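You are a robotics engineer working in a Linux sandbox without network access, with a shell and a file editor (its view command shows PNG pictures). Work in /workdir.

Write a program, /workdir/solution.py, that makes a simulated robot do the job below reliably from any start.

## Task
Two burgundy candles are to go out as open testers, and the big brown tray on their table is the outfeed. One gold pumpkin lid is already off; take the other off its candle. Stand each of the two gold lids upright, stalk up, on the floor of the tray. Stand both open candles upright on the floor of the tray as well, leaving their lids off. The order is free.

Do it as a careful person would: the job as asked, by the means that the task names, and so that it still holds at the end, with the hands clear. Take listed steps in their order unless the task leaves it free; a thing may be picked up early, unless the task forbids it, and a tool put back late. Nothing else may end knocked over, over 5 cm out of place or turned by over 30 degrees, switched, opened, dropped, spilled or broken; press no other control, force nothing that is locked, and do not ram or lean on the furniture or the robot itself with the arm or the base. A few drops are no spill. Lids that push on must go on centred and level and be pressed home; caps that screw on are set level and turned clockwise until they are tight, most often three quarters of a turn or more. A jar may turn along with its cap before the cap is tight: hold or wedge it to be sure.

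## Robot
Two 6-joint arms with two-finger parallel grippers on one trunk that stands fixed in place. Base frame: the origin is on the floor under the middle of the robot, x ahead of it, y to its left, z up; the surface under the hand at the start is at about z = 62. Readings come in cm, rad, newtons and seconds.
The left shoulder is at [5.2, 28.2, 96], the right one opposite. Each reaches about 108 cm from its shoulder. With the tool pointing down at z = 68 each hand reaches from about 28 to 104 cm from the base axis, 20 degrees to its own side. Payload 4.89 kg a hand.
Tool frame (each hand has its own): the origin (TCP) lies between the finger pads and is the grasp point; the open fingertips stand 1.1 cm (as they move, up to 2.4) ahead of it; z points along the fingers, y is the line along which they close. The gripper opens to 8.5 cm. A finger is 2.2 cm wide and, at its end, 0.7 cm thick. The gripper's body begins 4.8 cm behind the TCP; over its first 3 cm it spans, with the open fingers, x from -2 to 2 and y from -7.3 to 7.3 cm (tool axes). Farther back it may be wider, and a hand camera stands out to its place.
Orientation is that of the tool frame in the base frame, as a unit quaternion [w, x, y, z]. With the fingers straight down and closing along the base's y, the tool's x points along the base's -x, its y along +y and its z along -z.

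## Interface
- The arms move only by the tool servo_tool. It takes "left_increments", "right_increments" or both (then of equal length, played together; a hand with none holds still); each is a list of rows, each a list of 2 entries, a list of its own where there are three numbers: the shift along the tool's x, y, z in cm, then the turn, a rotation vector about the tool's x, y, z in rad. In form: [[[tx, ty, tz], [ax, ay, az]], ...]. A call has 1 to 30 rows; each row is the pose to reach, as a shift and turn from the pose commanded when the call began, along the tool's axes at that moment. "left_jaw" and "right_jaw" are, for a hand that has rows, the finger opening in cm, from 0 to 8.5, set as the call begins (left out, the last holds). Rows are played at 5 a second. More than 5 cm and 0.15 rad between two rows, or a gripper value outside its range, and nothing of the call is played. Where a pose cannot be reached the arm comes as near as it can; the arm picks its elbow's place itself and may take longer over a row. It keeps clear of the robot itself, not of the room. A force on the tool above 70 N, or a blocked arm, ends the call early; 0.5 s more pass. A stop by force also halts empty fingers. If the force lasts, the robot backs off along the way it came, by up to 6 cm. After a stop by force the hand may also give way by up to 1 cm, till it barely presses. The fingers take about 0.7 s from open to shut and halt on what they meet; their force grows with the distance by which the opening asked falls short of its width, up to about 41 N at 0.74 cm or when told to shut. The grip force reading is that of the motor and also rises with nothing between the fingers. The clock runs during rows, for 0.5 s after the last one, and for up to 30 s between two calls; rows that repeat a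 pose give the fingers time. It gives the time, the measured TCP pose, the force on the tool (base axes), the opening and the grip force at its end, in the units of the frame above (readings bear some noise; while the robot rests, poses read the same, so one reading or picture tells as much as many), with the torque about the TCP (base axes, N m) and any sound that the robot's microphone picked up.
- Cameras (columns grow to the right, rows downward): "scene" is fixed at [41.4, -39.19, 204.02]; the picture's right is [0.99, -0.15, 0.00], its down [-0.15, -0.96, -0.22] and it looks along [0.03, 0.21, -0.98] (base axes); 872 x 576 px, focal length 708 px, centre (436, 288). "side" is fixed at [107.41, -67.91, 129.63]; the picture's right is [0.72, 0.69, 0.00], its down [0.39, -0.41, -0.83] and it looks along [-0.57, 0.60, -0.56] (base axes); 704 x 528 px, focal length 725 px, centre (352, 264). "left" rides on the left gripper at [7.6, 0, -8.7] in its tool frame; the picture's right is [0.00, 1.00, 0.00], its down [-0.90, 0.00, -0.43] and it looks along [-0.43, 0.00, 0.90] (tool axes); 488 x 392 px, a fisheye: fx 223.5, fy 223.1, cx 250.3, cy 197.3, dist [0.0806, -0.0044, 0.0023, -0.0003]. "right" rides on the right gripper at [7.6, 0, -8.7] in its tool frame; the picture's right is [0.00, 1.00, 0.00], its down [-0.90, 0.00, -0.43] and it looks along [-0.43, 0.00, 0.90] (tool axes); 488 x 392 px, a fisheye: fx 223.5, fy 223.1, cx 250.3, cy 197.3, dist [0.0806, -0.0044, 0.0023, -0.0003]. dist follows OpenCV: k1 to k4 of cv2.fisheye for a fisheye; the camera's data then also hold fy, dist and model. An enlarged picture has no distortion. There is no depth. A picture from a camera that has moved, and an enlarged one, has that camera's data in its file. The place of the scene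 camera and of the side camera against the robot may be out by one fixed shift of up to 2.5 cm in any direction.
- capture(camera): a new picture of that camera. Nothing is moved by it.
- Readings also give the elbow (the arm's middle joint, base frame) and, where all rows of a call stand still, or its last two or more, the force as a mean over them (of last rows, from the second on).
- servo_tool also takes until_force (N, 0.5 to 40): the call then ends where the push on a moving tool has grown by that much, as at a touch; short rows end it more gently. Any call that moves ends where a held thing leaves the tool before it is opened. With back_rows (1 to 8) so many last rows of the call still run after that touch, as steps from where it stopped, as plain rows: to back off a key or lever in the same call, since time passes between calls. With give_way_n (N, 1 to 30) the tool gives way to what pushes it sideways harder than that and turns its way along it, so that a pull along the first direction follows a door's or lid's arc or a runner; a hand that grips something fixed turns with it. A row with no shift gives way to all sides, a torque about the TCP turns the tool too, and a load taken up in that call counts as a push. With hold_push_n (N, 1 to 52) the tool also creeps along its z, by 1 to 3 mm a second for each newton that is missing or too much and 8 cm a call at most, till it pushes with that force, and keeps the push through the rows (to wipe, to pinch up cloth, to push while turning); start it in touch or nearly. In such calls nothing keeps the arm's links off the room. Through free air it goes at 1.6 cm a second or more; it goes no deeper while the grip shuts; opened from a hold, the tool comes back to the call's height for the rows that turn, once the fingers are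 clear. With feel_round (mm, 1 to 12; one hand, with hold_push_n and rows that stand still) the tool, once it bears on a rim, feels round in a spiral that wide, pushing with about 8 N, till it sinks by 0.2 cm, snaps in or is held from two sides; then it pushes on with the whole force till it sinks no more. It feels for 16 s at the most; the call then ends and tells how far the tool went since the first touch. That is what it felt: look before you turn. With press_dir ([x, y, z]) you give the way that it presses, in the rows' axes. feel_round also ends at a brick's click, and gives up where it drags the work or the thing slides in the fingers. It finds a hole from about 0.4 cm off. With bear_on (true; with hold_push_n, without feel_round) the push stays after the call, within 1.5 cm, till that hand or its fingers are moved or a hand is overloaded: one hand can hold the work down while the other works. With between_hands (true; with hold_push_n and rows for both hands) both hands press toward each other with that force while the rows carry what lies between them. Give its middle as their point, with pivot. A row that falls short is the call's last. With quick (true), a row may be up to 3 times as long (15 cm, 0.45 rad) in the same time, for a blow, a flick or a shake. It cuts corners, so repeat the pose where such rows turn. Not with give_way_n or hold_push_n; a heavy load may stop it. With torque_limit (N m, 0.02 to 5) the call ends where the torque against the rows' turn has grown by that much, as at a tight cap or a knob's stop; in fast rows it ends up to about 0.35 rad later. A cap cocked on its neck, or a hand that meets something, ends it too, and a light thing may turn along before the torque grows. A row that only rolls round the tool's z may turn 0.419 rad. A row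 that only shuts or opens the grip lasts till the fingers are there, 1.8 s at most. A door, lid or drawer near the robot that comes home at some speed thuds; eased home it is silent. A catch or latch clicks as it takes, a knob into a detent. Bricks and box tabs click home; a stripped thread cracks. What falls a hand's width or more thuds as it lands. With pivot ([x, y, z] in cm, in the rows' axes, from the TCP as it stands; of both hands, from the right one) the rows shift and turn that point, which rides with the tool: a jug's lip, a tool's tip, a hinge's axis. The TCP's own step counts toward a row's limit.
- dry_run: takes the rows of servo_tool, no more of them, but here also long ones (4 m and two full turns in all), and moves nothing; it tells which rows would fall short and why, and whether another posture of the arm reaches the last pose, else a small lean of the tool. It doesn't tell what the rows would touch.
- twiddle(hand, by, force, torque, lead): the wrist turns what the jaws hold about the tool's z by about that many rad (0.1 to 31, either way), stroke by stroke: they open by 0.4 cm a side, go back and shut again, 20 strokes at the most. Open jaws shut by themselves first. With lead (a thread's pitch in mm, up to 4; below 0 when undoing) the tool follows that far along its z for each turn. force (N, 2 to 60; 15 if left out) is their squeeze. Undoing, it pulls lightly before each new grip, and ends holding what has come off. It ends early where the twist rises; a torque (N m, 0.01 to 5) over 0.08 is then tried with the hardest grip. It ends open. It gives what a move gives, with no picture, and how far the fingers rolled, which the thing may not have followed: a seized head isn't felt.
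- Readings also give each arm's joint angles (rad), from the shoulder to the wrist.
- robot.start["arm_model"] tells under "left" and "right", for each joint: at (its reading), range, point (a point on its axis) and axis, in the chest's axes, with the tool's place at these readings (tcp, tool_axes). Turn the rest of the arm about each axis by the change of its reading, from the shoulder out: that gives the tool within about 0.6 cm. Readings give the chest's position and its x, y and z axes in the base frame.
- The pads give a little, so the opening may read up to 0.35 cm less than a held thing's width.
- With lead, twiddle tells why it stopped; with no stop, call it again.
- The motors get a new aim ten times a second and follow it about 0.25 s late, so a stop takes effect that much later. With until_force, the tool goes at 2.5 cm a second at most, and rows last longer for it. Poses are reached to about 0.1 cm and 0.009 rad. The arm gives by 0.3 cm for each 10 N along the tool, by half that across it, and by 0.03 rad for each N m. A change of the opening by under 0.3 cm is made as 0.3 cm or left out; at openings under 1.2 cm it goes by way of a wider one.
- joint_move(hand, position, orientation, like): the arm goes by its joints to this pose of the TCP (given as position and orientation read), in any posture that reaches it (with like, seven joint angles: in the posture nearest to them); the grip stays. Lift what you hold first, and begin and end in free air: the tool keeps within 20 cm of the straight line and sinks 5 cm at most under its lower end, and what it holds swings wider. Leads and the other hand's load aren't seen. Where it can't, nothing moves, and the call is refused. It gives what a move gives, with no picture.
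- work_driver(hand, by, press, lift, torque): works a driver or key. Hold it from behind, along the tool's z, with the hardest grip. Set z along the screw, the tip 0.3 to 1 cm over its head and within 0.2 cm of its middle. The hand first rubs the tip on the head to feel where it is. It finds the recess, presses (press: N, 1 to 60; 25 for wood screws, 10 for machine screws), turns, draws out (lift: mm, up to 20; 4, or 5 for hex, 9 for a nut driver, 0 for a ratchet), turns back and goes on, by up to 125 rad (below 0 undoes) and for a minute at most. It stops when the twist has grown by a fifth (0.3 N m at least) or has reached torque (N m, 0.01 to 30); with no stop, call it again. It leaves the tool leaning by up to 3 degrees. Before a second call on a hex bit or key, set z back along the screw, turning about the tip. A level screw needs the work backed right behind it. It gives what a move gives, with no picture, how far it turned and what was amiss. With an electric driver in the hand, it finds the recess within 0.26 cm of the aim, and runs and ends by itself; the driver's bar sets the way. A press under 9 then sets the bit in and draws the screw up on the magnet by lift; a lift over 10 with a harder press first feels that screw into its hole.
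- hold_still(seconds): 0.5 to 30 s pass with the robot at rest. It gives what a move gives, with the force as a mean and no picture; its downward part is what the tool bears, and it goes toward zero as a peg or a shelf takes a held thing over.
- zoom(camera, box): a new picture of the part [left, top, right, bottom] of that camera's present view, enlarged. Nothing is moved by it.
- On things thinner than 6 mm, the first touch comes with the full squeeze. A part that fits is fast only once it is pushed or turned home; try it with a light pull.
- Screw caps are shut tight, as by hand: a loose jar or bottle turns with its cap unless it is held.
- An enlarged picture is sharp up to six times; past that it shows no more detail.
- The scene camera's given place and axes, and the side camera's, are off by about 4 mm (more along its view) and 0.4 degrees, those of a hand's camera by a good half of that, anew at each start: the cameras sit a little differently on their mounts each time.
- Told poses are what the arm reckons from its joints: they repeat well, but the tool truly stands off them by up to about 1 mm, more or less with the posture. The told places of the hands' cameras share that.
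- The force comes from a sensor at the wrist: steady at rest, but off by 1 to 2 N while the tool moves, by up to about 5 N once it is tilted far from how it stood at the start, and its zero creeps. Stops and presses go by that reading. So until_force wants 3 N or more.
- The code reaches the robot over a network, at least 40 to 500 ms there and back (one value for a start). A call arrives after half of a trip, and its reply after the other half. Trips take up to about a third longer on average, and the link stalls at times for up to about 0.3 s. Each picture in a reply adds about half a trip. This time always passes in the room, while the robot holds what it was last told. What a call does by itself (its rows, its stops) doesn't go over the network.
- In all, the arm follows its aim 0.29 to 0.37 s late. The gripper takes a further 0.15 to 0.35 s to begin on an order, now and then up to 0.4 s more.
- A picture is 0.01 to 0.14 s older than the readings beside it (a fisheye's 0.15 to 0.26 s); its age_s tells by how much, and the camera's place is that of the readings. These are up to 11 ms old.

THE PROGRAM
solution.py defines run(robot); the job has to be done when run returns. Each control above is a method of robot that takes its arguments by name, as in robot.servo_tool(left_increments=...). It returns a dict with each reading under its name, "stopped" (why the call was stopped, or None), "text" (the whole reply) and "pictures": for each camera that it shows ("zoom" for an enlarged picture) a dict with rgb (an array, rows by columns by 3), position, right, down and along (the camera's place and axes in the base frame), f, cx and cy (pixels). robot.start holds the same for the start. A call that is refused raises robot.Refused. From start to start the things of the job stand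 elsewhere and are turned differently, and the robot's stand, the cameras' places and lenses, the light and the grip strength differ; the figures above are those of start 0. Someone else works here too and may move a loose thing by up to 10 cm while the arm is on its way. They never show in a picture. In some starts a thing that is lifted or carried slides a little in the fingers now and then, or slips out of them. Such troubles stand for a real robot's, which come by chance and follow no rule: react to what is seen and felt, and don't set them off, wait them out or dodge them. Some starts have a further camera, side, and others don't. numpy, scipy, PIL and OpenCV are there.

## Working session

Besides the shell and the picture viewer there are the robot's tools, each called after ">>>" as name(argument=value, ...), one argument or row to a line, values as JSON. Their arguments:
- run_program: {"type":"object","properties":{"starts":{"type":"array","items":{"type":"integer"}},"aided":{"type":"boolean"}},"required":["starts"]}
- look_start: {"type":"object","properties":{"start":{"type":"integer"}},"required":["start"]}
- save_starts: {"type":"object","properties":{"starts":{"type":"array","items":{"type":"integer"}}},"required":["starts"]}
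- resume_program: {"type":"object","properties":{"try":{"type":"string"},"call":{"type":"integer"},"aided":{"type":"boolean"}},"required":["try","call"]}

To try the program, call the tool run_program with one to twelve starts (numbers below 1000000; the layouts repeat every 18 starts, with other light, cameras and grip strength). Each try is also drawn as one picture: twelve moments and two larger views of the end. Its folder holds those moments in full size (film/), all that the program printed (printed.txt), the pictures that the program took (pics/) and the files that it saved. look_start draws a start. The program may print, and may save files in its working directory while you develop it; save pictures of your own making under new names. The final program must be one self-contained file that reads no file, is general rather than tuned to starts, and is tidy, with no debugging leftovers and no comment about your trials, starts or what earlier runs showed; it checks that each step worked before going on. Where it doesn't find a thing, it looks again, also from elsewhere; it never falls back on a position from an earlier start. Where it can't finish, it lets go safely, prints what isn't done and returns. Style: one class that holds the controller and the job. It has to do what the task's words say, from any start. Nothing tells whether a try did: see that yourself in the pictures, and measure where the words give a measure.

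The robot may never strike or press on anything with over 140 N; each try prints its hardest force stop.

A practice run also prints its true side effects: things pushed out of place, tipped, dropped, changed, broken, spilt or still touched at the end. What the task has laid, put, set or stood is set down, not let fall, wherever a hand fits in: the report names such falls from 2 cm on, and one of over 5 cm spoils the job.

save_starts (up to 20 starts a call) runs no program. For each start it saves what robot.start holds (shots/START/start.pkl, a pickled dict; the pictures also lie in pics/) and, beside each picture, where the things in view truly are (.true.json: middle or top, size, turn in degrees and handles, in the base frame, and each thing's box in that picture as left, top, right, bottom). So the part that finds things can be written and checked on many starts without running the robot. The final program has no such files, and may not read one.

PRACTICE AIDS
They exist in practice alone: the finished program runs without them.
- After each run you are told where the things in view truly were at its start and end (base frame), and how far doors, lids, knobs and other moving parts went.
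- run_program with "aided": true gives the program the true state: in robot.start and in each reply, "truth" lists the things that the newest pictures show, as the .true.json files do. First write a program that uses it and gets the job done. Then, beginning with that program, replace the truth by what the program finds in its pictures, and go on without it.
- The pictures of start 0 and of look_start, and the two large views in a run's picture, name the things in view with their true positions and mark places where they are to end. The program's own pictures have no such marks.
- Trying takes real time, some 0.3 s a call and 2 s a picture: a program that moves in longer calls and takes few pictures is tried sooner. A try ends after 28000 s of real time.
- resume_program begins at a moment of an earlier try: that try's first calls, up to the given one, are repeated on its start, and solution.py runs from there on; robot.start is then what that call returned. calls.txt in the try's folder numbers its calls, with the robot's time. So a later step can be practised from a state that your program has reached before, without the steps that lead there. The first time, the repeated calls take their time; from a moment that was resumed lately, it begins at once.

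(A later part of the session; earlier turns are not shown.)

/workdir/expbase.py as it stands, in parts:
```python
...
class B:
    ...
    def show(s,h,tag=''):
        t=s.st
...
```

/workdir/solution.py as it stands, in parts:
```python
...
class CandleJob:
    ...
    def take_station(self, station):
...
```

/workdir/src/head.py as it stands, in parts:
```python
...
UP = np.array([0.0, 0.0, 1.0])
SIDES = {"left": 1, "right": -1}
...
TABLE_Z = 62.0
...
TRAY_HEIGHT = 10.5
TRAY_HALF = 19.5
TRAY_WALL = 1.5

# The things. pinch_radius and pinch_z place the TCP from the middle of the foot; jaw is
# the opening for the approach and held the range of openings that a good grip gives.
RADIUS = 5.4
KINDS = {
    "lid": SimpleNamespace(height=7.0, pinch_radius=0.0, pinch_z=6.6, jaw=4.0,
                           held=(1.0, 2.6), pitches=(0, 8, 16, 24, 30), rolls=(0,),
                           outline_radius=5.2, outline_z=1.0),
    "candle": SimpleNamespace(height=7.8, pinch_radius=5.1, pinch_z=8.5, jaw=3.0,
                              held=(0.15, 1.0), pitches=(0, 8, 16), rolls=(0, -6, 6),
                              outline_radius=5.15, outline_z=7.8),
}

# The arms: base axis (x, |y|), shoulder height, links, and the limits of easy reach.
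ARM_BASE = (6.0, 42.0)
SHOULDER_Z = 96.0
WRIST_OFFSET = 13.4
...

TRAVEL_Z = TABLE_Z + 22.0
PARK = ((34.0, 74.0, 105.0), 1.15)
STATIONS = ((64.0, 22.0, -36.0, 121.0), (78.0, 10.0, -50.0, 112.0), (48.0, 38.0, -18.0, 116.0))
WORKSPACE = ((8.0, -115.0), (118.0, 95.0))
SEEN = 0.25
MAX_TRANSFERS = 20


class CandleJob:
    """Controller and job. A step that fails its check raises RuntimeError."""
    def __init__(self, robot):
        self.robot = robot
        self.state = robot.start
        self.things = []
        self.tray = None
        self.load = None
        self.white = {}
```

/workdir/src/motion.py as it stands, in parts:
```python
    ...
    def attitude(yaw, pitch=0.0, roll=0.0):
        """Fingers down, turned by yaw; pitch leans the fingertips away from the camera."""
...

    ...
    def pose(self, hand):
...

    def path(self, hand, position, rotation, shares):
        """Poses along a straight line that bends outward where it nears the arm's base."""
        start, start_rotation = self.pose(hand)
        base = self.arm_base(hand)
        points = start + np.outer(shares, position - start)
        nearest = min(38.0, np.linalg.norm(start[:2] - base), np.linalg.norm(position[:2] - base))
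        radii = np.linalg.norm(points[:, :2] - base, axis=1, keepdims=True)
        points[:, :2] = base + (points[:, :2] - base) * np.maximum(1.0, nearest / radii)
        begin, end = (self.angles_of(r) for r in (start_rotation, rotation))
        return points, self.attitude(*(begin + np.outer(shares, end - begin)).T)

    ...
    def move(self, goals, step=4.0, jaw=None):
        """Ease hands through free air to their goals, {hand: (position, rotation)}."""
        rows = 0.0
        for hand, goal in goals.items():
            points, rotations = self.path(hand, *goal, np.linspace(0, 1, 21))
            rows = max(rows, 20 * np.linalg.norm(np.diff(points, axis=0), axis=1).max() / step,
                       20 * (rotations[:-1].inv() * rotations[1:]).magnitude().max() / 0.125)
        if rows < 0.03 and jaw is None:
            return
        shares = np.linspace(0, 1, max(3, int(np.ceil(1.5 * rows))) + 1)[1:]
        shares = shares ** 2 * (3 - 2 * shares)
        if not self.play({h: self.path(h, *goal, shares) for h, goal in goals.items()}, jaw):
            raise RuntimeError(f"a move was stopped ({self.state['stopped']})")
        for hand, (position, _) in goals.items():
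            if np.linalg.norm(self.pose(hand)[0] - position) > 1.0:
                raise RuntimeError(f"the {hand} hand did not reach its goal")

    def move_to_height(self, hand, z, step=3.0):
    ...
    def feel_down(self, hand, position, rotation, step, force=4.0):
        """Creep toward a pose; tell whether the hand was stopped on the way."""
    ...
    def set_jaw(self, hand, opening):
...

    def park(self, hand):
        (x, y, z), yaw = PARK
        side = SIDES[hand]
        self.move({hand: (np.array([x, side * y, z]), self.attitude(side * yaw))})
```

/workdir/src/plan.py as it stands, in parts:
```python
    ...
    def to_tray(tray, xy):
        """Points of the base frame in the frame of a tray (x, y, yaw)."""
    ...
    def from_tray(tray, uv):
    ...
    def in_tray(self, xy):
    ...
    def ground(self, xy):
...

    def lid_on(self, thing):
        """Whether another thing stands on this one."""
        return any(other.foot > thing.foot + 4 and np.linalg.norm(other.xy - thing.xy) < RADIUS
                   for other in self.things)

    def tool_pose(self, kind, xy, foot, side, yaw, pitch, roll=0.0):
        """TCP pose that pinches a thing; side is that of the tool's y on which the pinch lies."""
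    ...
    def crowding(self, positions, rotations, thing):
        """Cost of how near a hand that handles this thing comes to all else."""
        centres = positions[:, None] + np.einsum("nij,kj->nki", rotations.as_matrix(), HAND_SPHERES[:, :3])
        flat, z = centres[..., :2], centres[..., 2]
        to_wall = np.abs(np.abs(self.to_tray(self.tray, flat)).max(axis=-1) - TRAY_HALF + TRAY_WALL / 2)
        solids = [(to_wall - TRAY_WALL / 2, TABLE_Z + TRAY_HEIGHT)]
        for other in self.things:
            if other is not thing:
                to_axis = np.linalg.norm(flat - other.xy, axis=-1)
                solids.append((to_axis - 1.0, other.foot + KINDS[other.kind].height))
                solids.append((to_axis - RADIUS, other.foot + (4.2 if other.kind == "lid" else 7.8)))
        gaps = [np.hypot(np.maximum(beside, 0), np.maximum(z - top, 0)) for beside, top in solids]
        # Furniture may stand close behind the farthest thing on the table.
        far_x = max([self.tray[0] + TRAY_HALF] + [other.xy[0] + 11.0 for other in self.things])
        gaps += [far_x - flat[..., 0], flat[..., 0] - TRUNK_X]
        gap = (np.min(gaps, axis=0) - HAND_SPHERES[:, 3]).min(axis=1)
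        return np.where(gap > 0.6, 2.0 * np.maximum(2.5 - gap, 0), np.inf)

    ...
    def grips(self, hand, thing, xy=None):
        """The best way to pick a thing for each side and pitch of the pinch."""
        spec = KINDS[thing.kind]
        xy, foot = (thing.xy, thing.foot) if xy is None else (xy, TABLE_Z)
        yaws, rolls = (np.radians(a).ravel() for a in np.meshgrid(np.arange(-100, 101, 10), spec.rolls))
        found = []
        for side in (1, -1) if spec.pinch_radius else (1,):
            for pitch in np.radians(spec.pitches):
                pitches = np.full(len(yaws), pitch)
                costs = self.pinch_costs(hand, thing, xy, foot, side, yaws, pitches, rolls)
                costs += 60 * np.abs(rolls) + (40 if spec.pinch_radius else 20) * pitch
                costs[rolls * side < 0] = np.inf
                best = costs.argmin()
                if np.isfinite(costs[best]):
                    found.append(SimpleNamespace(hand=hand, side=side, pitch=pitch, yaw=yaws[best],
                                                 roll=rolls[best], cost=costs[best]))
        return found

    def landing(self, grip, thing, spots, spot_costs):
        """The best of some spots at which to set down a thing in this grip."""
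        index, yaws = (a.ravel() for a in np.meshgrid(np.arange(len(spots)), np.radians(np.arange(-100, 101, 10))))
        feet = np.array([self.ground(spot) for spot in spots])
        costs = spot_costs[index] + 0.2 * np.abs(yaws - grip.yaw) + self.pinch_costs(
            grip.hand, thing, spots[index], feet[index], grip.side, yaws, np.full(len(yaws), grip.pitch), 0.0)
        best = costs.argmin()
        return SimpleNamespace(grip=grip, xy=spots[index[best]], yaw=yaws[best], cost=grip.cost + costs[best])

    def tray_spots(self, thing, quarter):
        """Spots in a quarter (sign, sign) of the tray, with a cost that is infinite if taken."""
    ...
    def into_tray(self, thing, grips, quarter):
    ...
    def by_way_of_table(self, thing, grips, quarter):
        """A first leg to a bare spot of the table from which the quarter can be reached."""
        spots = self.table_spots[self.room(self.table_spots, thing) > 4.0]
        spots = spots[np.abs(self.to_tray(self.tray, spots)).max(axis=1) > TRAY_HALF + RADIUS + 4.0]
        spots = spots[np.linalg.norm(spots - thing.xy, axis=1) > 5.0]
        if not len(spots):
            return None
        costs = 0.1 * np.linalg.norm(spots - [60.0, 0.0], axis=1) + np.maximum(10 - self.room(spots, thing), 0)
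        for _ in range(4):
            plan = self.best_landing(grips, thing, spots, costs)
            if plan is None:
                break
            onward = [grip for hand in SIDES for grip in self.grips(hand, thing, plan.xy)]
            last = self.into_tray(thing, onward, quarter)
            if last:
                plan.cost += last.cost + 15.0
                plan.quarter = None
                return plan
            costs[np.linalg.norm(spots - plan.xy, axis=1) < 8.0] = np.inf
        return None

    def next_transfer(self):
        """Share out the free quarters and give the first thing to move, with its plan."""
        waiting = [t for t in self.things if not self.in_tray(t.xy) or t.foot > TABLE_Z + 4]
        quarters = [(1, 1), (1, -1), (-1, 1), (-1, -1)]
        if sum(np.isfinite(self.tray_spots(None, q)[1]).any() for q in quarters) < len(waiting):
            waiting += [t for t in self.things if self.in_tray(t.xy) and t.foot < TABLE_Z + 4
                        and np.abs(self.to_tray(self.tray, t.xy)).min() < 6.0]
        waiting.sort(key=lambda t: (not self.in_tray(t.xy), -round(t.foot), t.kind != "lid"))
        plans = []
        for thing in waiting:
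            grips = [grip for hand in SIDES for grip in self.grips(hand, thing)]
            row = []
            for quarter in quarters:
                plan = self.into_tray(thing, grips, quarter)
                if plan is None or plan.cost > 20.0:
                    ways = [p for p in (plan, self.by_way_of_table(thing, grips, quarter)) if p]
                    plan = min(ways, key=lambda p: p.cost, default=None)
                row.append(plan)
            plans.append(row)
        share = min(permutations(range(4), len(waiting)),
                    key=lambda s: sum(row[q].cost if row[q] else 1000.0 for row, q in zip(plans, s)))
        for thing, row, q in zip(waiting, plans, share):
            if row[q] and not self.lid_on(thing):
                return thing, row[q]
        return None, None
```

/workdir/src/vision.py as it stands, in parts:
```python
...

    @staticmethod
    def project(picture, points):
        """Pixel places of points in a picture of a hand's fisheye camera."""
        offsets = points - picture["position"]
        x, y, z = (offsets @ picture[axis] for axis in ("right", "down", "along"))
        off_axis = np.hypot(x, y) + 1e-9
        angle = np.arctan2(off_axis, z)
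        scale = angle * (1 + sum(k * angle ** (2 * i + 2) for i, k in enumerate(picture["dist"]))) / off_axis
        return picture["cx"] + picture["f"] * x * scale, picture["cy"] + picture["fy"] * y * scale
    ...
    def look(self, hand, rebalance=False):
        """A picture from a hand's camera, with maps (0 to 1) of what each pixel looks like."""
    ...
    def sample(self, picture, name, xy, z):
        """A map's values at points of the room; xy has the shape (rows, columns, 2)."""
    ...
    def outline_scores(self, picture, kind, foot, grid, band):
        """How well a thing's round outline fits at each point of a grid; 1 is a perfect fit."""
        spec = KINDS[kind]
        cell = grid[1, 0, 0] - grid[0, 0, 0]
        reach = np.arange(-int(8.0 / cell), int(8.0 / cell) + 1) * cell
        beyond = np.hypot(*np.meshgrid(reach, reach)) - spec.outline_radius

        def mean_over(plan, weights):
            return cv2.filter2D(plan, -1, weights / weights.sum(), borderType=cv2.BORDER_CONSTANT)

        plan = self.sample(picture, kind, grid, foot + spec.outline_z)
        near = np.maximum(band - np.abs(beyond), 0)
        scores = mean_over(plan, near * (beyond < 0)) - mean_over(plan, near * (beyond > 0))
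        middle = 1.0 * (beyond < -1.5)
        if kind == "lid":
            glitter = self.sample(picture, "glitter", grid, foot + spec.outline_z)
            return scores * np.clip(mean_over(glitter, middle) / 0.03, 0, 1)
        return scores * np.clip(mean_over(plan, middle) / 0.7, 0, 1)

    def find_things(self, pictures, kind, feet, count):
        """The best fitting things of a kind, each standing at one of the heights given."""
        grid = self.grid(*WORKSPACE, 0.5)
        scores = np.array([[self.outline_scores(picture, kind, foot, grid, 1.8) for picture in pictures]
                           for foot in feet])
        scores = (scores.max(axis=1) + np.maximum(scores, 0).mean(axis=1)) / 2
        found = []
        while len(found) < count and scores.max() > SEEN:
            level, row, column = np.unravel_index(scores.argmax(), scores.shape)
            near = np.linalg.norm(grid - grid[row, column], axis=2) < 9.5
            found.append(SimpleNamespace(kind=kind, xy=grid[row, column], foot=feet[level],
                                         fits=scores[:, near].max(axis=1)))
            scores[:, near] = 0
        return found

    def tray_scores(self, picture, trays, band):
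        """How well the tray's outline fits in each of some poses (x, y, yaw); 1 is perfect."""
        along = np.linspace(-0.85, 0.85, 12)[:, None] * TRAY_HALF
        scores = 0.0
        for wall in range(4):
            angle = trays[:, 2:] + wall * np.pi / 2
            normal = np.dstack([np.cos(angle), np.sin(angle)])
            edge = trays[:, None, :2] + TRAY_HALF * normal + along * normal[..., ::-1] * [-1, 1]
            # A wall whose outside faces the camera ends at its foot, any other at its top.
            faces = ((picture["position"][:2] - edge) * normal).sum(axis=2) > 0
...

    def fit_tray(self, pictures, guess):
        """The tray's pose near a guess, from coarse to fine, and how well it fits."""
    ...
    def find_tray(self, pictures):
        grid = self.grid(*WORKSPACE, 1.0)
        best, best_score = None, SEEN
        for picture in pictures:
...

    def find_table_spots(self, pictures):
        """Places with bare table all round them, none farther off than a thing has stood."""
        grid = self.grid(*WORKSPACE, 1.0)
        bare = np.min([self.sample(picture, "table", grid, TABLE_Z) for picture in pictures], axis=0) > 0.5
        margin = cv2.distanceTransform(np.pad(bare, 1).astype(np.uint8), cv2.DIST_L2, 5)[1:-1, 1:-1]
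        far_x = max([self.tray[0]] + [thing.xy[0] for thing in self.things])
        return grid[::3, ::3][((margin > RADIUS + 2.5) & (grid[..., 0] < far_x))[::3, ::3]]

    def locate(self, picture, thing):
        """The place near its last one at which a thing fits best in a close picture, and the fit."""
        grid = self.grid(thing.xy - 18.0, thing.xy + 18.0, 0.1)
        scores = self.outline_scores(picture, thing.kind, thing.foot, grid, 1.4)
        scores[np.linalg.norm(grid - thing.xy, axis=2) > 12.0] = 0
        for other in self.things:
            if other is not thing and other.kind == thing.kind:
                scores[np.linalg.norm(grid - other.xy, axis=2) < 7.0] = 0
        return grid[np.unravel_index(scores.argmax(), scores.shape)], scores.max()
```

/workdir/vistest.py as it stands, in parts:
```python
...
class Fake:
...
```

View /workdir/my/w.png

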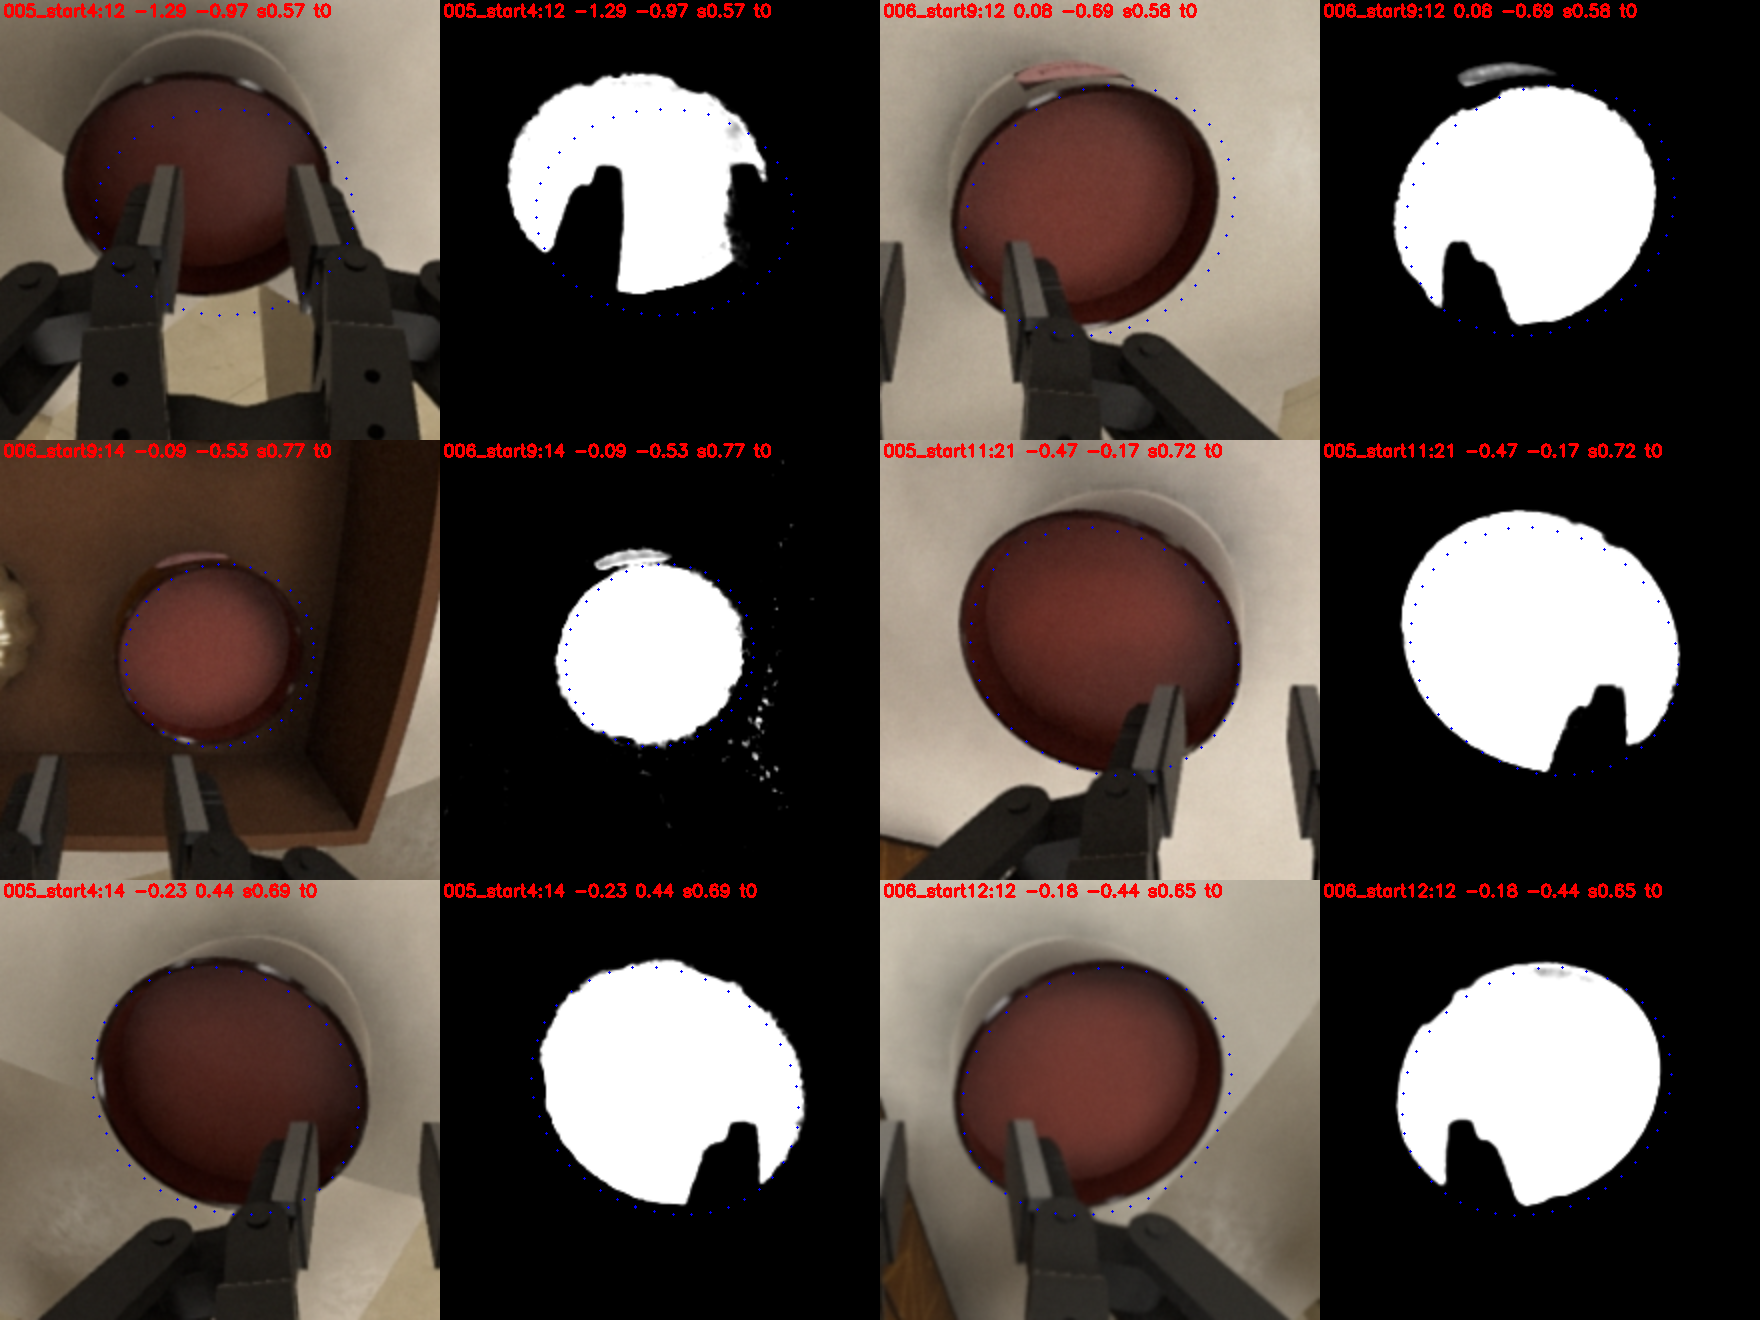

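```bash
cd /workdir && cat > traytest.py <<'EOF'
from vistest import *
np.set_printoptions(precision=2,suppress=True,linewidth=200)
rng=np.random.default_rng(0)
for f in sorted(glob.glob(sys.argv[1])):
    R=pickle.load(open(f,'rb')); fk=Fake(); j=CandleJob(fk); s=f.split('/')[1]
    for i,r in enumerate(R):
        if r['cam']=='scene' or not r.get('truth'): continue
        fk.pic=r['pic']
        if r['tag']=='survey': j.look(r['cam'],True); continue
        if r['tag']!='tray': continue
        tt=[t for t in r['truth'] if t['name'].startswith('upper')]
        if not tt: s+=' | none'; continue
        T=np.array([*tt[0]['top'][:2],np.radians(tt[0]['yaw']+0.5)])
        p=j.look(r['cam']); a=rng.uniform(0,6.3)
        t,sc=j.fit_tray([p],T+[8*np.cos(a),8*np.sin(a),rng.uniform(-.2,.2)])
        s+=f" | e{np.linalg.norm(t[:2]-T[:2]):.1f} a{np.degrees(t[2]-T[2]):.0f} s{sc:.2f}/{j.tray_scores(p,T[None],1.0)[0]:.2f}"
    print(s)
EOF
python3 traytest.py 'runs/00[56]*/rec.pkl'
```

```text
005_start0 | e0.3 a0 s0.43/0.38 | e0.1 a-1 s0.54/0.52 | e0.3 a-0 s0.59/0.50 | e0.3 a1 s0.44/0.37
005_start11 | e0.4 a0 s0.42/0.37 | e0.5 a1 s0.51/0.40 | e0.4 a0 s0.63/0.51 | e0.3 a-0 s0.42/0.37
005_start4 | e0.2 a0 s0.62/0.60 | e0.5 a1 s0.31/0.29 | e20.3 a-37 s0.24/0.19 | e0.1 a0 s0.55/0.54 | e0.5 a1 s0.39/0.36
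006_start1 | e14.8 a1 s0.36/0.42 | e10.1 a16 s0.27/0.31 | e0.4 a-0 s0.59/0.49 | e0.0 a0 s0.53/0.51
006_start10 | e0.2 a0 s0.59/0.57 | e0.5 a1 s0.44/0.39 | e0.3 a0 s0.55/0.54 | e0.4 a0 s0.42/0.36
006_start12 | e4.6 a2 s0.38/0.38 | e0.3 a0 s0.60/0.58 | e0.7 a1 s0.39/0.33 | e0.8 a2 s0.43/0.31
006_start2 | e0.5 a-1 s0.51/0.47 | e12.3 a-1 s0.40/0.44 | e4.4 a-0 s0.40/0.43
006_start3 | e0.7 a1 s0.42/0.26 | e11.5 a1 s0.40/0.43 | e0.3 a1 s0.63/0.57 | e0.1 a1 s0.55/0.54
006_start5 | e0.1 a-1 s0.38/0.38 | e0.2 a-0 s0.47/0.47 | e0.2 a1 s0.59/0.56
006_start6 | e0.8 a-0 s0.29/0.24 | e0.9 a0 s0.43/0.29 | e0.4 a-0 s0.52/0.39 | e0.6 a-1 s0.45/0.36
006_start7 | e13.3 a-4 s0.29/0.35 | e0.2 a-1 s0.52/0.52 | e0.1 a-1 s0.57/0.52 | e0.3 a-1 s0.46/0.45
006_start8 | e0.6 a-0 s0.35/0.30 | e0.5 a-2 s0.39/0.44 | e0.3 a-0 s0.45/0.43 | e0.2 a-0 s0.66/0.65
006_start9 | e0.3 a0 s0.63/0.54 | e1.5 a3 s0.24/0.22 | e10.6 a3 s0.34/0.34 | e1.0 a1 s0.45/0.40
```

```bash
cd /workdir && mkdir -p old && cp -r src old/src_aided && python3 - <<'EOF'
import re
def sub(f, a, b):
    s=open(f).read(); assert s.count(a)==1,(f,a,s.count(a)); open(f,'w').write(s.replace(a,b))

# ---- head
sub('src/head.py','''# The things. pinch_radius and pinch_z place the TCP from the middle of the foot; jaw is
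# the opening for the approach and held the range of openings that a good grip gives.
RADIUS = 5.4
KINDS = {
    "lid": SimpleNamespace(height=7.0, pinch_radius=0.0, pinch_z=6.6, jaw=4.0,
                           held=(1.0, 2.6), pitches=(0, 8, 16, 24, 30), rolls=(0,),
                           outline_radius=5.2, outline_z=1.0),
    "candle": SimpleNamespace(height=7.8, pinch_radius=5.1, pinch_z=8.5, jaw=3.0,
                              held=(0.15, 1.0), pitches=(0, 8, 16), rolls=(0, -6, 6),
                              outline_radius=5.15, outline_z=7.8),
}
''','''# The things. pinch_radius and pinch_z place the TCP from the middle of the foot; jaw is
# the opening for the approach and held the range of openings that a good grip gives;
# outline_z is the height of the round outline that a camera sees from above.
RADIUS = 5.4
OUTLINE_RADIUS = 5.2
KINDS = {
    "lid": SimpleNamespace(height=7.0, body_height=4.2, outline_z=1.0, max_weight=3.0,
                           pinch_radius=0.0, pinch_z=6.6, jaw=4.0, held=(1.0, 2.6),
                           pitches=(0, 8, 16, 24, 30), rolls=(0,), headroom=3.0),
    "candle": SimpleNamespace(height=7.8, body_height=7.8, outline_z=7.8, max_weight=10.0,
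                              pinch_radius=5.1, pinch_z=8.5, jaw=3.0, held=(0.15, 1.0),
                              pitches=(0, 8, 16), rolls=(0, -6, 6), headroom=5.0),
}
RIM_Z = TABLE_Z + KINDS["candle"].height
''')
sub('src/head.py','''TRAVEL_Z = TABLE_Z + 22.0
PARK = ((34.0, 74.0, 105.0), 1.15)
STATIONS = ((64.0, 22.0, -36.0, 121.0), (78.0, 10.0, -50.0, 112.0), (48.0, 38.0, -18.0, 116.0))
WORKSPACE = ((8.0, -115.0), (118.0, 95.0))
SEEN = 0.25
MAX_TRANSFERS = 20
''','''# Places from which the hands survey the table; an idle hand waits at the first.
STATIONS = ({"left": (56.0, 38.0, 130.0), "right": (56.0, -38.0, 130.0)},
            {"left": (70.0, 10.0, 122.0), "right": (70.0, -56.0, 122.0)},
            {"left": (44.0, 52.0, 124.0), "right": (44.0, -14.0, 124.0)})
STATION_PITCH = 0.06
TRAVEL_Z = TABLE_Z + 22.0
WORKSPACE = ((8.0, -115.0), (118.0, 95.0))

MIN_FIT = 0.3
MAX_ROUNDS = 12
MAX_TRIES = 4
''')
sub('src/head.py','''        self.things = []
        self.tray = None
        self.load = None
        self.white = {}
''','''        self.white = {}
        self.tray = None
        self.things = []
        self.table_spots = None
        self.load = None
        self.tries = []
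''')

# ---- motion
sub('src/motion.py','''    def park(self, hand):
        (x, y, z), yaw = PARK
        side = SIDES[hand]
        self.move({hand: (np.array([x, side * y, z]), self.attitude(side * yaw))})
''','''    def take_station(self, station, hands):
        self.move({hand: (np.array(station[hand]), self.attitude(0.0, STATION_PITCH)) for hand in hands})
''')
sub('src/motion.py','''        if rows < 0.03 and jaw is None:
            return
''','''        if rows < 0.1 and jaw is None:
            return
''') if False else None

# ---- plan
sub('src/plan.py','''other.foot + (4.2 if other.kind == "lid" else 7.8)))''','''other.foot + KINDS[other.kind].body_height))''')
sub('src/plan.py','''    def lid_on(self, thing):
        """Whether another thing stands on this one."""
        return any(other.foot > thing.foot + 4 and np.linalg.norm(other.xy - thing.xy) < RADIUS
                   for other in self.things)
''','''    @staticmethod
    def rests_on(upper, lower):
        return upper.foot > lower.foot + 4.0 and np.linalg.norm(upper.xy - lower.xy) < 1.5 * RADIUS

    def tries_at(self, kind, xy):
        """The grips with which a thing of this kind was already gone for at this place."""
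        return [past.grip for past in self.tries if past.kind == kind and np.linalg.norm(past.xy - xy) < 3.0]
''')
sub('src/plan.py','''                costs[rolls * side < 0] = np.inf
''','''                costs[rolls * side < 0] = np.inf
                for past in self.tries_at(thing.kind, xy):
                    costs += (past.hand == hand) * (0.5 + 2.0 * (np.abs(yaws - past.yaw) < 0.3))
''')
sub('src/plan.py','''        return SimpleNamespace(grip=grip, xy=spots[index[best]], yaw=yaws[best], cost=grip.cost + costs[best])
''','''        return SimpleNamespace(grip=grip, xy=spots[index[best]], foot=feet[index[best]], yaw=yaws[best],
                               quarter=None, cost=grip.cost + costs[best])
''')
sub('src/plan.py','''                plan.quarter = None
''','')
s=open('src/plan.py').read()
s=s[:s.index('    def next_transfer')]+'''    def best_way(self, thing, grips, quarter):
        """The plan that brings a thing nearer to a quarter of the tray, or None."""
        if np.isinf(self.tray_spots(thing, quarter)[1]).all():
            return None
        plans = [self.into_tray(thing, grips, quarter)]
        if plans[0] is None or plans[0].cost > 20.0:
            plans.append(self.by_way_of_table(thing, grips, quarter))
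        return min(filter(None, plans), key=lambda p: p.cost, default=None)

    def next_transfer(self):
        """Share out the free quarters and give the first thing to move, with its plan."""
        waiting = [t for t in self.things if not t.settled and len(self.tries_at(t.kind, t.xy)) < MAX_TRIES]
        waiting.sort(key=lambda t: (not self.in_tray(t.xy), -round(t.foot), t.kind != "lid"))
        plans = []
        for thing in waiting:
            grips = [grip for hand in SIDES for grip in self.grips(hand, thing)]
            plans.append([self.best_way(thing, grips, quarter) for quarter in QUARTERS])
        share = min(permutations(range(len(QUARTERS)), len(waiting)),
                    key=lambda s: sum(row[q].cost if row[q] else 1000.0 for row, q in zip(plans, s)))
        for thing, row, q in zip(waiting, plans, share):
            if row[q] and not any(self.rests_on(other, thing) for other in self.things):
                return thing, row[q]
        return None, None
'''
open('src/plan.py','w').write(s)
sub('src/head.py','''TRAY_WALL = 1.5
''','''TRAY_WALL = 1.5
QUARTERS = ((1, 1), (1, -1), (-1, 1), (-1, -1))
''')

# ---- vision
sub('src/vision.py','spec.outline_radius','OUTLINE_RADIUS')
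s=open('src/vision.py').read()
a=s.index('    def find_things'); b=s.index('    def tray_scores')
s=s[:a]+'''    def find_pair(self, pictures, kind, feet):
        """Up to two things of a kind that two pictures agree on, standing at one of some heights."""
        grid = self.grid(*WORKSPACE, 0.5)
        scores = np.sort([[self.outline_scores(picture, kind, foot, grid, 1.8) for picture in pictures]
                          for foot in feet], axis=1)
        scores = 0.6 * scores[:, -1] + 0.4 * scores[:, -2]
        found = []
        while len(found) < 2 and scores.max() > MIN_FIT:
            level, row, column = np.unravel_index(scores.argmax(), scores.shape)
            found.append(SimpleNamespace(kind=kind, xy=grid[row, column], foot=feet[level], settled=False))
            scores[:, np.linalg.norm(grid - grid[row, column], axis=2) < 9.5] = 0
        return found

    def find_things(self, pictures):
        """The lids and candles; a lid at the height of a rim stands for its hidden candle too."""
        lids = self.find_pair(pictures, "lid", (TABLE_Z, RIM_Z))
        candles = self.find_pair(pictures, "candle", (TABLE_Z,))
        for lid in lids:
            if lid.foot == RIM_Z and not any(self.rests_on(lid, candle) for candle in candles):
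                candles.append(SimpleNamespace(kind="candle", xy=lid.xy, foot=TABLE_Z, settled=False))
        return lids, candles

'''+s[b:]
s=s.replace('best, best_score = None, SEEN','best, best_score = None, MIN_FIT')
a=s.index('    def find_table_spots')
s=s[:a]+'''    def find_table_spots(self, pictures):
        """Places with bare table all round them, none farther off than a thing or the tray."""
        grid = self.grid(*WORKSPACE, 1.0)
        bare = np.sum([self.sample(picture, "table", grid, TABLE_Z) > 0.5 for picture in pictures], axis=0)
        bare = np.pad(bare > len(pictures) / 2, 1).astype(np.uint8)
        margin = cv2.distanceTransform(bare, cv2.DIST_L2, 5)[1:-1, 1:-1]
        far_x = max([self.tray[0]] + [thing.xy[0] for thing in self.things])
        return grid[::3, ::3][((margin > RADIUS + 2.5) & (grid[..., 0] < far_x))[::3, ::3]]

    def locate(self, picture, thing, foot):
        """Where near its last place a thing at this height fits best in a close picture, and how well."""
        grid = self.grid(thing.xy - 20.0, thing.xy + 20.0, 0.1)
        scores = self.outline_scores(picture, thing.kind, foot, grid, 1.4)
        scores[np.linalg.norm(grid - thing.xy, axis=2) > 12.0] = 0
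        for other in self.things:
            if other is not thing and other.kind == thing.kind:
                scores[np.linalg.norm(grid - other.xy, axis=2) < 7.0] = 0
        return grid[np.unravel_index(scores.argmax(), scores.shape)], scores.max()
'''
open('src/vision.py','w').write(s)
EOF
cat > src/job.py <<'EOF'

    # ------------------------------------------------------ keeping track of things

    def survey(self, least_stations):
        """Find the tray and the things, from further stations until all are accounted for."""
        pictures = []
        for count, station in enumerate(STATIONS, 1):
            self.take_station(station, SIDES, jaw=8.5)
            pictures += [self.look(hand, rebalance=True) for hand in SIDES]
            tray = self.find_tray(pictures)
            lids, candles = self.find_things(pictures)
            if count >= least_stations and tray is not None and len(lids) == len(candles) == 2:
                break
        self.take_station(STATIONS[0], SIDES)
        if tray is None:
            raise RuntimeError("the tray is not to be seen")
        self.follow_tray(tray)
        settled = [thing for thing in self.things if thing.settled]
        self.things = lids + candles[:2]
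        for thing in self.things:
            if thing.foot == TABLE_Z:
                thing.foot = self.ground(thing.xy)
                thing.settled = self.in_tray(thing.xy) and any(
                    old.kind == thing.kind and np.linalg.norm(old.xy - thing.xy) < 3.0 for old in settled)
        self.table_spots = self.find_table_spots(pictures)

    def follow_tray(self, tray):
        """Take on a new pose of the tray; what stands in it has gone along."""
        if self.tray is not None:
            tray[2] -= np.pi / 2 * np.round((tray[2] - self.tray[2]) / (np.pi / 2))
            for thing in self.things:
                if self.in_tray(thing.xy):
                    thing.xy = self.from_tray(tray, self.to_tray(self.tray, thing.xy))
        self.tray = tray

    def tray_has_moved(self):
        """Look at the tray with both hands, and follow it if it fits clearly better elsewhere."""
        pictures = [self.look(hand) for hand in SIDES]
        tray, fit = self.fit_tray(pictures, self.tray)
        old_fit = np.mean([self.tray_scores(picture, self.tray[None], 1.0) for picture in pictures])
        shift = np.linalg.norm(tray[:2] - self.tray[:2]) + 12.0 * abs(tray[2] - self.tray[2])
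        moved = shift > 2.0 and fit > max(old_fit + 0.1, MIN_FIT)
        if moved:
            self.follow_tray(tray)
        return moved

    def sight(self, hand, thing):
        """Place a thing anew from close by; tell how far it is from where it was thought to be."""
        picture = self.look(hand)
        xy, fit = self.locate(picture, thing, thing.foot)
        if fit < MIN_FIT - 0.1 * self.in_tray(xy):
            raise RuntimeError(f"the {thing.kind} is not where it was seen")
        if thing.kind == "lid" and thing.foot < RIM_Z and self.locate(picture, thing, RIM_Z)[1] > fit + 0.1:
            raise RuntimeError("the lid stands higher than it seemed to")
        shift = xy - thing.xy
        for other in [t for t in self.things if t is thing or self.rests_on(thing, t)]:
            other.xy = other.xy + shift
        return np.linalg.norm(shift)

    # ---------------------------------------------------------------- handling

    def weight(self, hand):
        """Downward force on a hand at rest."""
        self.state = self.robot.hold_still(seconds=0.6)
        return -self.state[hand + "_mean force"][2]

    def holding(self):
        low, high = KINDS[self.load.thing.kind].held
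        return low < self.state[self.load.hand + "_width"] < high

    def check_held(self):
        if not self.holding():
            raise RuntimeError(f"the {self.load.thing.kind} is not in the fingers")

    def pick_pose(self, thing, grip):
        return self.tool_pose(thing.kind, thing.xy, thing.foot, grip.side, grip.yaw, grip.pitch, grip.roll)

    def landing_pose(self, thing, plan):
        return self.tool_pose(thing.kind, plan.xy, plan.foot, plan.grip.side, plan.yaw, plan.grip.pitch)

    def approach(self, thing, grip):
        """Bring the open fingers just over a thing; False if it now stands elsewhere."""
        planned = thing.xy
        for look in range(5):
            position, rotation = self.pick_pose(thing, grip)
            position[2] = position[2] + 4.5 if look else TRAVEL_Z
            self.move({grip.hand: (position, rotation)}, jaw=KINDS[thing.kind].jaw)
            shift = self.sight(grip.hand, thing)
            if np.linalg.norm(thing.xy - planned) > 2.5:
                self.move_to_height(grip.hand, TRAVEL_Z)
                return False
            if look and shift < 0.5:
                return True
        raise RuntimeError(f"the {thing.kind} does not keep its place")

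    def pick(self, thing, grip):
        """Feel down to a thing, pinch it, lift it a little and weigh it."""
        hand = grip.hand
        position, rotation = self.pick_pose(thing, grip)
        self.move({hand: (np.append(position[:2], self.height(hand)), rotation)})
        empty = self.weight(hand)
        if self.feel_down(hand, position, rotation, step=0.4):
            if self.height(hand) > position[2] + 1.0:
                raise RuntimeError(f"the fingers met something above the {thing.kind}")
            self.move_to_height(hand, self.height(hand) + 0.25)
        origin = SimpleNamespace(grip=grip, xy=thing.xy, foot=thing.foot, yaw=grip.yaw)
        self.load = SimpleNamespace(hand=hand, thing=thing, empty=empty, origin=origin)
        self.set_jaw(hand, 0.0)
        self.check_held()
        self.move_to_height(hand, self.height(hand) + 1.2, step=0.5)
        if self.weight(hand) - empty > KINDS[thing.kind].max_weight:
            raise RuntimeError(f"the {thing.kind} does not come free")
        self.check_held()

    def carry(self, thing, plan):
        """Lift the held thing clear of all that is on its way and bring it over its spot."""
        hand = plan.grip.hand
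        position, rotation = self.landing_pose(thing, plan)
        way = np.linspace(self.pose(hand)[0][:2], plan.xy, 40)
        tops = [TABLE_Z + TRAY_HEIGHT] + [
            other.foot + KINDS[other.kind].height for other in self.things
            if other is not thing and np.linalg.norm(way - other.xy, axis=1).min() < 2 * RADIUS + 10.0]
        position[2] += max(tops) + KINDS[thing.kind].headroom - plan.foot
        self.move_to_height(hand, max(position[2], self.height(hand)))
        self.move({hand: (position, rotation)}, step=3.5)
        self.check_held()

    def set_down(self, thing, plan):
        """Lower the held thing until it stands, let go and rise."""
        hand = plan.grip.hand
        position, rotation = self.landing_pose(thing, plan)
        touched = (self.feel_down(hand, position + 1.6 * UP, rotation, step=0.5, force=5.0)
                   or self.feel_down(hand, position - 1.0 * UP, rotation, step=0.2))
        self.check_held()
        # A thing that has swung in the fingers touches early, and rights itself under a light push.
        if 1.0 < self.height(hand) - position[2] < 5.0:
            touched = self.feel_down(hand, position - 1.0 * UP, rotation, step=0.2, force=10.0)
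            self.check_held()
        if not touched or self.height(hand) > position[2] + 2.2:
            raise RuntimeError(f"the {thing.kind} did not come to stand at the expected height")
        self.release()
        thing.xy, thing.foot = plan.xy, plan.foot

    def release(self):
        """Hand the weight of a thing that touches over to the ground, open the fingers and rise."""
        hand = self.load.hand
        for _ in range(8):
            if self.weight(hand) - self.load.empty < 1.5:
                break
            self.move_to_height(hand, self.height(hand) - 0.15)
        else:
            raise RuntimeError(f"the {self.load.thing.kind} still hangs in the fingers")
        self.set_jaw(hand, KINDS[self.load.thing.kind].jaw)
        self.load = None
        self.move_to_height(hand, TRAVEL_Z)

    def transfer(self, thing, plan):
        """Move one thing as planned, and see that it stands where it should."""
        hand = plan.grip.hand
        self.tries.append(SimpleNamespace(kind=thing.kind, xy=thing.xy, grip=plan.grip))
        self.take_station(STATIONS[0], [other for other in SIDES if other != hand])
        if not self.approach(thing, plan.grip):
            return
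        self.pick(thing, plan.grip)
        self.carry(thing, plan)
        if plan.quarter and self.tray_has_moved():
            plan = self.into_tray(thing, [plan.grip], plan.quarter)
            if plan is None:
                raise RuntimeError("the tray was moved out of this hand's reach")
            self.carry(thing, plan)
        self.set_down(thing, plan)
        if self.sight(hand, thing) > 2.5:
            raise RuntimeError(f"the {thing.kind} does not stand where it was set down")
        thing.settled = self.in_tray(thing.xy)

    def put_back(self):
        """Set the held thing down where it came from or, failing that, straight below the hand."""
        hand, thing, origin = self.load.hand, self.load.thing, self.load.origin
        try:
            if np.linalg.norm(self.pose(hand)[0] - self.landing_pose(thing, origin)[0]) > 2.5:
                self.carry(thing, origin)
            self.set_down(thing, origin)
        except RuntimeError:
            if self.load and self.holding():
                position, rotation = self.pose(hand)
                position[2] = TABLE_Z + KINDS[thing.kind].pinch_z - 1.0
                if not self.feel_down(hand, position, rotation, step=0.4):
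                    raise RuntimeError(f"there is nothing under the {thing.kind} to stand it on")
                self.release()

    def clear_hands(self):
        """Empty the hands without letting anything fall, and raise them off the table."""
        if self.load and self.holding():
            self.put_back()
        if self.load:
            self.set_jaw(self.load.hand, min(self.state[self.load.hand + "_width"] + 2.0, 8.5))
            self.load = None
        for hand in sorted(SIDES, key=self.height):
            self.move_to_height(hand, max(self.height(hand), TRAVEL_Z))
            if self.tries:
                self.take_station(STATIONS[0], [hand])

    # --------------------------------------------------------------------- job

    def work(self):
        """Move things as long as there is one to move; tell whether there was any."""
        for count in range(4 * MAX_TRIES):
            thing, plan = self.next_transfer()
            if thing is None:
                return count > 0
            self.transfer(thing, plan)
        return True

    def run(self):
        """Survey and work by turns, until a survey shows nothing more that can be done."""
        setbacks = 0
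        for rounds_left in reversed(range(MAX_ROUNDS)):
            try:
                self.clear_hands()
                self.survey(least_stations=1 + setbacks // 2)
                if not rounds_left or not self.work():
                    break
            except (RuntimeError, self.robot.Refused) as setback:
                print(f"Setback: {setback}.")
                setbacks += 1
        self.report()

    def report(self):
        missing = {kind: 2 - sum(t.kind == kind and t.settled for t in self.things) for kind in KINDS}
        for kind, count in missing.items():
            if count:
                print(f"Not done: {count} of the two {kind}s could not be stood in the tray.")
        if not any(missing.values()):
            print("Done: both lids and both open candles stand in the tray.")
EOF
python3 - <<'EOF'
def sub(f, a, b):
    s=open(f).read(); assert s.count(a)==1,(f,a,s.count(a)); open(f,'w').write(s.replace(a,b))
sub('/workdir/src/motion.py','''    def take_station(self, station, hands):
        self.move({hand: (np.array(station[hand]), self.attitude(0.0, STATION_PITCH)) for hand in hands})
''','''    def take_station(self, station, hands, jaw=None):
        rotation = self.attitude(0.0, STATION_PITCH)
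        self.move({hand: (np.array(station[hand]), rotation) for hand in hands}, jaw=jaw)
''')
sub('/workdir/src/motion.py','''    def path(self, hand''','''    def height(self, hand):
        return self.state[hand + "_position"][2]

    def path(self, hand''')
EOF
cat > src/devtail.py <<'EOF'


class Spy:
    def __init__(s, robot):
        s.r = robot; s.start = robot.start; s.Refused = robot.Refused; s.log = open("log.txt", "w"); s.job = None; s.n = 0; s.rec = []
    def note(s, text):
        s.log.write("# " + text + "\n"); s.log.flush()
    def __getattr__(s, name):
        def f(**kw):
            import sys
            o = getattr(s.r, name)(**kw); s.n += 1
            frames = []; fr = sys._getframe(1)
            while fr and len(frames) < 6: frames.append(fr); fr = fr.f_back
            names = [fr.f_code.co_name for fr in frames]
            who = ">".join(n for n in names[::-1] if n not in ("run", "play", "work", "transfer", "<module>", "<listcomp>", "wrapped") and hasattr(CandleJob, n))
            if name == "capture":
                tag = "survey" if "survey" in names else "tray" if "tray_has_moved" in names else "sight " + frames[names.index("sight")].f_locals["thing"].kind
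                s.rec.append(dict(tag=tag, cam=kw["camera"], pic=o["pictures"][kw["camera"]], truth=o.get("truth"), n=s.n,
                                  state={k: v for k, v in s.job.state.items() if k not in ("pictures", "truth", "text", "arm_model")}))
            hs = [h for h in SIDES if h + "_increments" in kw] or ([s.job.load.hand] if s.job.load else [])
            line = f"{s.n} {name} {who}"
            if "time" in o:
                line += f" t={o['time']}"
                for h in hs:
                    line += f" {h[0]}{o[h+'_position']} F{o.get(h+'_mean force', o[h+'_contact_force'])} w{o[h+'_width']} g{o[h+'_grasp_force']}"
                    near = [t for t in o.get("truth", []) if "tilt" in t and "tray" not in t["name"] and np.linalg.norm(np.array(t["centre"]) - o[h+"_position"]) < 12]
                    for t in near: line += f" <{t['name'][0]} d{(np.array(t['centre']) - o[h+'_position']).round(1).tolist()} tilt{t['tilt']}>"
                if o["stopped"]: line += " STOP " + o["stopped"][:90]
                if "heard" in o: line += " HEARD " + str(o["heard"])
            s.log.write(line + "\n"); s.log.flush()
            return o
        return f

def run(robot):
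    import pickle
    spy = Spy(robot)
    job = CandleJob(spy); spy.job = job
    def wrap(name, show):
        inner = getattr(job, name)
        def wrapped(*a, **k):
            r = inner(*a, **k); spy.note(name + " " + show(r, *a)); return r
        setattr(job, name, wrapped)
    wrap("survey", lambda r, *a: f"tray {job.tray.round(2).tolist()} " + " ".join(f"{t.kind}{t.xy.round(1).tolist()}@{t.foot}{'S' * bool(t.settled)}" for t in job.things) + f" spots {len(job.table_spots)}")
    wrap("locate", lambda r, p, t, foot: f"{t.kind}@{foot} {r[0].round(2).tolist()} fit {r[1]:.2f}")
    wrap("fit_tray", lambda r, *a: f"{r[0].round(2).tolist()} fit {r[1]:.2f}")
    wrap("tray_has_moved", lambda r: str(r))
    wrap("next_transfer", lambda r: "none" if r[0] is None else f"{r[0].kind}{r[0].xy.round(1).tolist()} {r[1].grip.hand} side{r[1].grip.side} yaw{np.degrees(r[1].grip.yaw):.0f} pitch{np.degrees(r[1].grip.pitch):.0f} roll{np.degrees(r[1].grip.roll):.0f} -> {r[1].xy.round(1).tolist()} yaw{np.degrees(r[1].yaw):.0f} q{r[1].quarter} cost{r[1].cost:.0f}")
    try:
        job.run()
    finally:
        pickle.dump(spy.rec, open("rec.pkl", "wb"))
EOF
cat > src/tail.py <<'EOF'


def run(robot):
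    CandleJob(robot).run()
EOF
cat > build.sh <<'EOF'
#!/bin/bash
cd /workdir; cat src/{head,motion,vision,plan,job}.py src/${1:-tail}.py > solution.py; python3 -m pyflakes solution.py 2>/dev/null; python3 -c "import ast;ast.parse(open('solution.py').read())"; wc -l solution.py
EOF
chmod +x build.sh; ./build.sh devtail
cat > plantest.py <<'EOF'
import json,glob,time,sys
from scipy.spatial import Delaunay
exec(''.join(open(f'src/{n}.py').read() for n in ['head','motion','plan']))
def truth(s):
    seen={}
    for f in glob.glob(f'shots/{s}/pics/*.true.json'):
        for t in json.load(open(f))['things']: seen[(t['name'],tuple(t.get('centre',t.get('top'))))]=t
    return list(seen.values())
def sim(s,rng=None,verbose=True,jit=0):
    j=CandleJob(SimpleNamespace(start={}))
    for t in truth(s):
        if t['name'].startswith('upper'): j.tray=np.array([*t['top'][:2],np.radians(t['yaw'])])
        elif 'tray' not in t['name']: j.things.append(SimpleNamespace(kind=t['name'].split()[-1],xy=np.array(t['centre'][:2]),foot=t['foot_top_z'][0],settled=False))
    if jit:
        d=rng.normal(0,jit,2)
        j.tray[:2]+=d
        for t in j.things: t.xy=t.xy+d
    grid=np.mgrid[30:100:3.,-90:70:3.].reshape(2,-1).T
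    j.table_spots=grid[Delaunay([t.xy for t in j.things]+[j.tray[:2]],qhull_options='QJ').find_simplex(grid)>=0]
    out=[]
    t0=time.time()
    for k in range(12):
        th,p=j.next_transfer()
        if th is None: break
        g=p.grip
        out.append(f"{th.kind[0]}{th.xy.round().astype(int).tolist()} {g.hand[0]} s{g.side} y{np.degrees(g.yaw):.0f} p{np.degrees(g.pitch):.0f} r{np.degrees(g.roll):.0f} ->{'T' if p.quarter else 'RELAY'}{p.xy.round().astype(int).tolist()} y{np.degrees(p.yaw):.0f} c{p.cost:.0f}")
        th.xy=p.xy; th.foot=j.ground(p.xy); th.settled=j.in_tray(p.xy)
    ok=all(j.in_tray(t.xy) for t in j.things)
    if verbose or not ok: print(s,'OK' if ok else 'FAIL',len(j.things),f'{time.time()-t0:.1f}s',' | '.join(out) if not ok or verbose>1 else len(out))
    return ok
if __name__=='__main__':
    for s in range(18): sim(s)
EOF
python3 plantest.py
```

```text
780 solution.py
0 OK 4 0.3s 4
1 OK 4 0.3s 4
2 OK 4 0.3s 4
3 OK 4 0.3s 4
4 OK 4 0.6s 5
5 OK 4 0.2s 4
6 OK 4 0.3s 4
7 OK 4 0.2s 4
8 OK 4 0.3s 4
9 OK 4 0.3s 4
10 OK 4 0.3s 4
11 OK 4 0.3s 4
12 OK 4 0.3s 4
13 OK 4 0.3s 4
14 OK 4 0.3s 4
15 OK 4 0.8s 5
16 OK 4 0.3s 4
17 OK 4 0.8s 5
```

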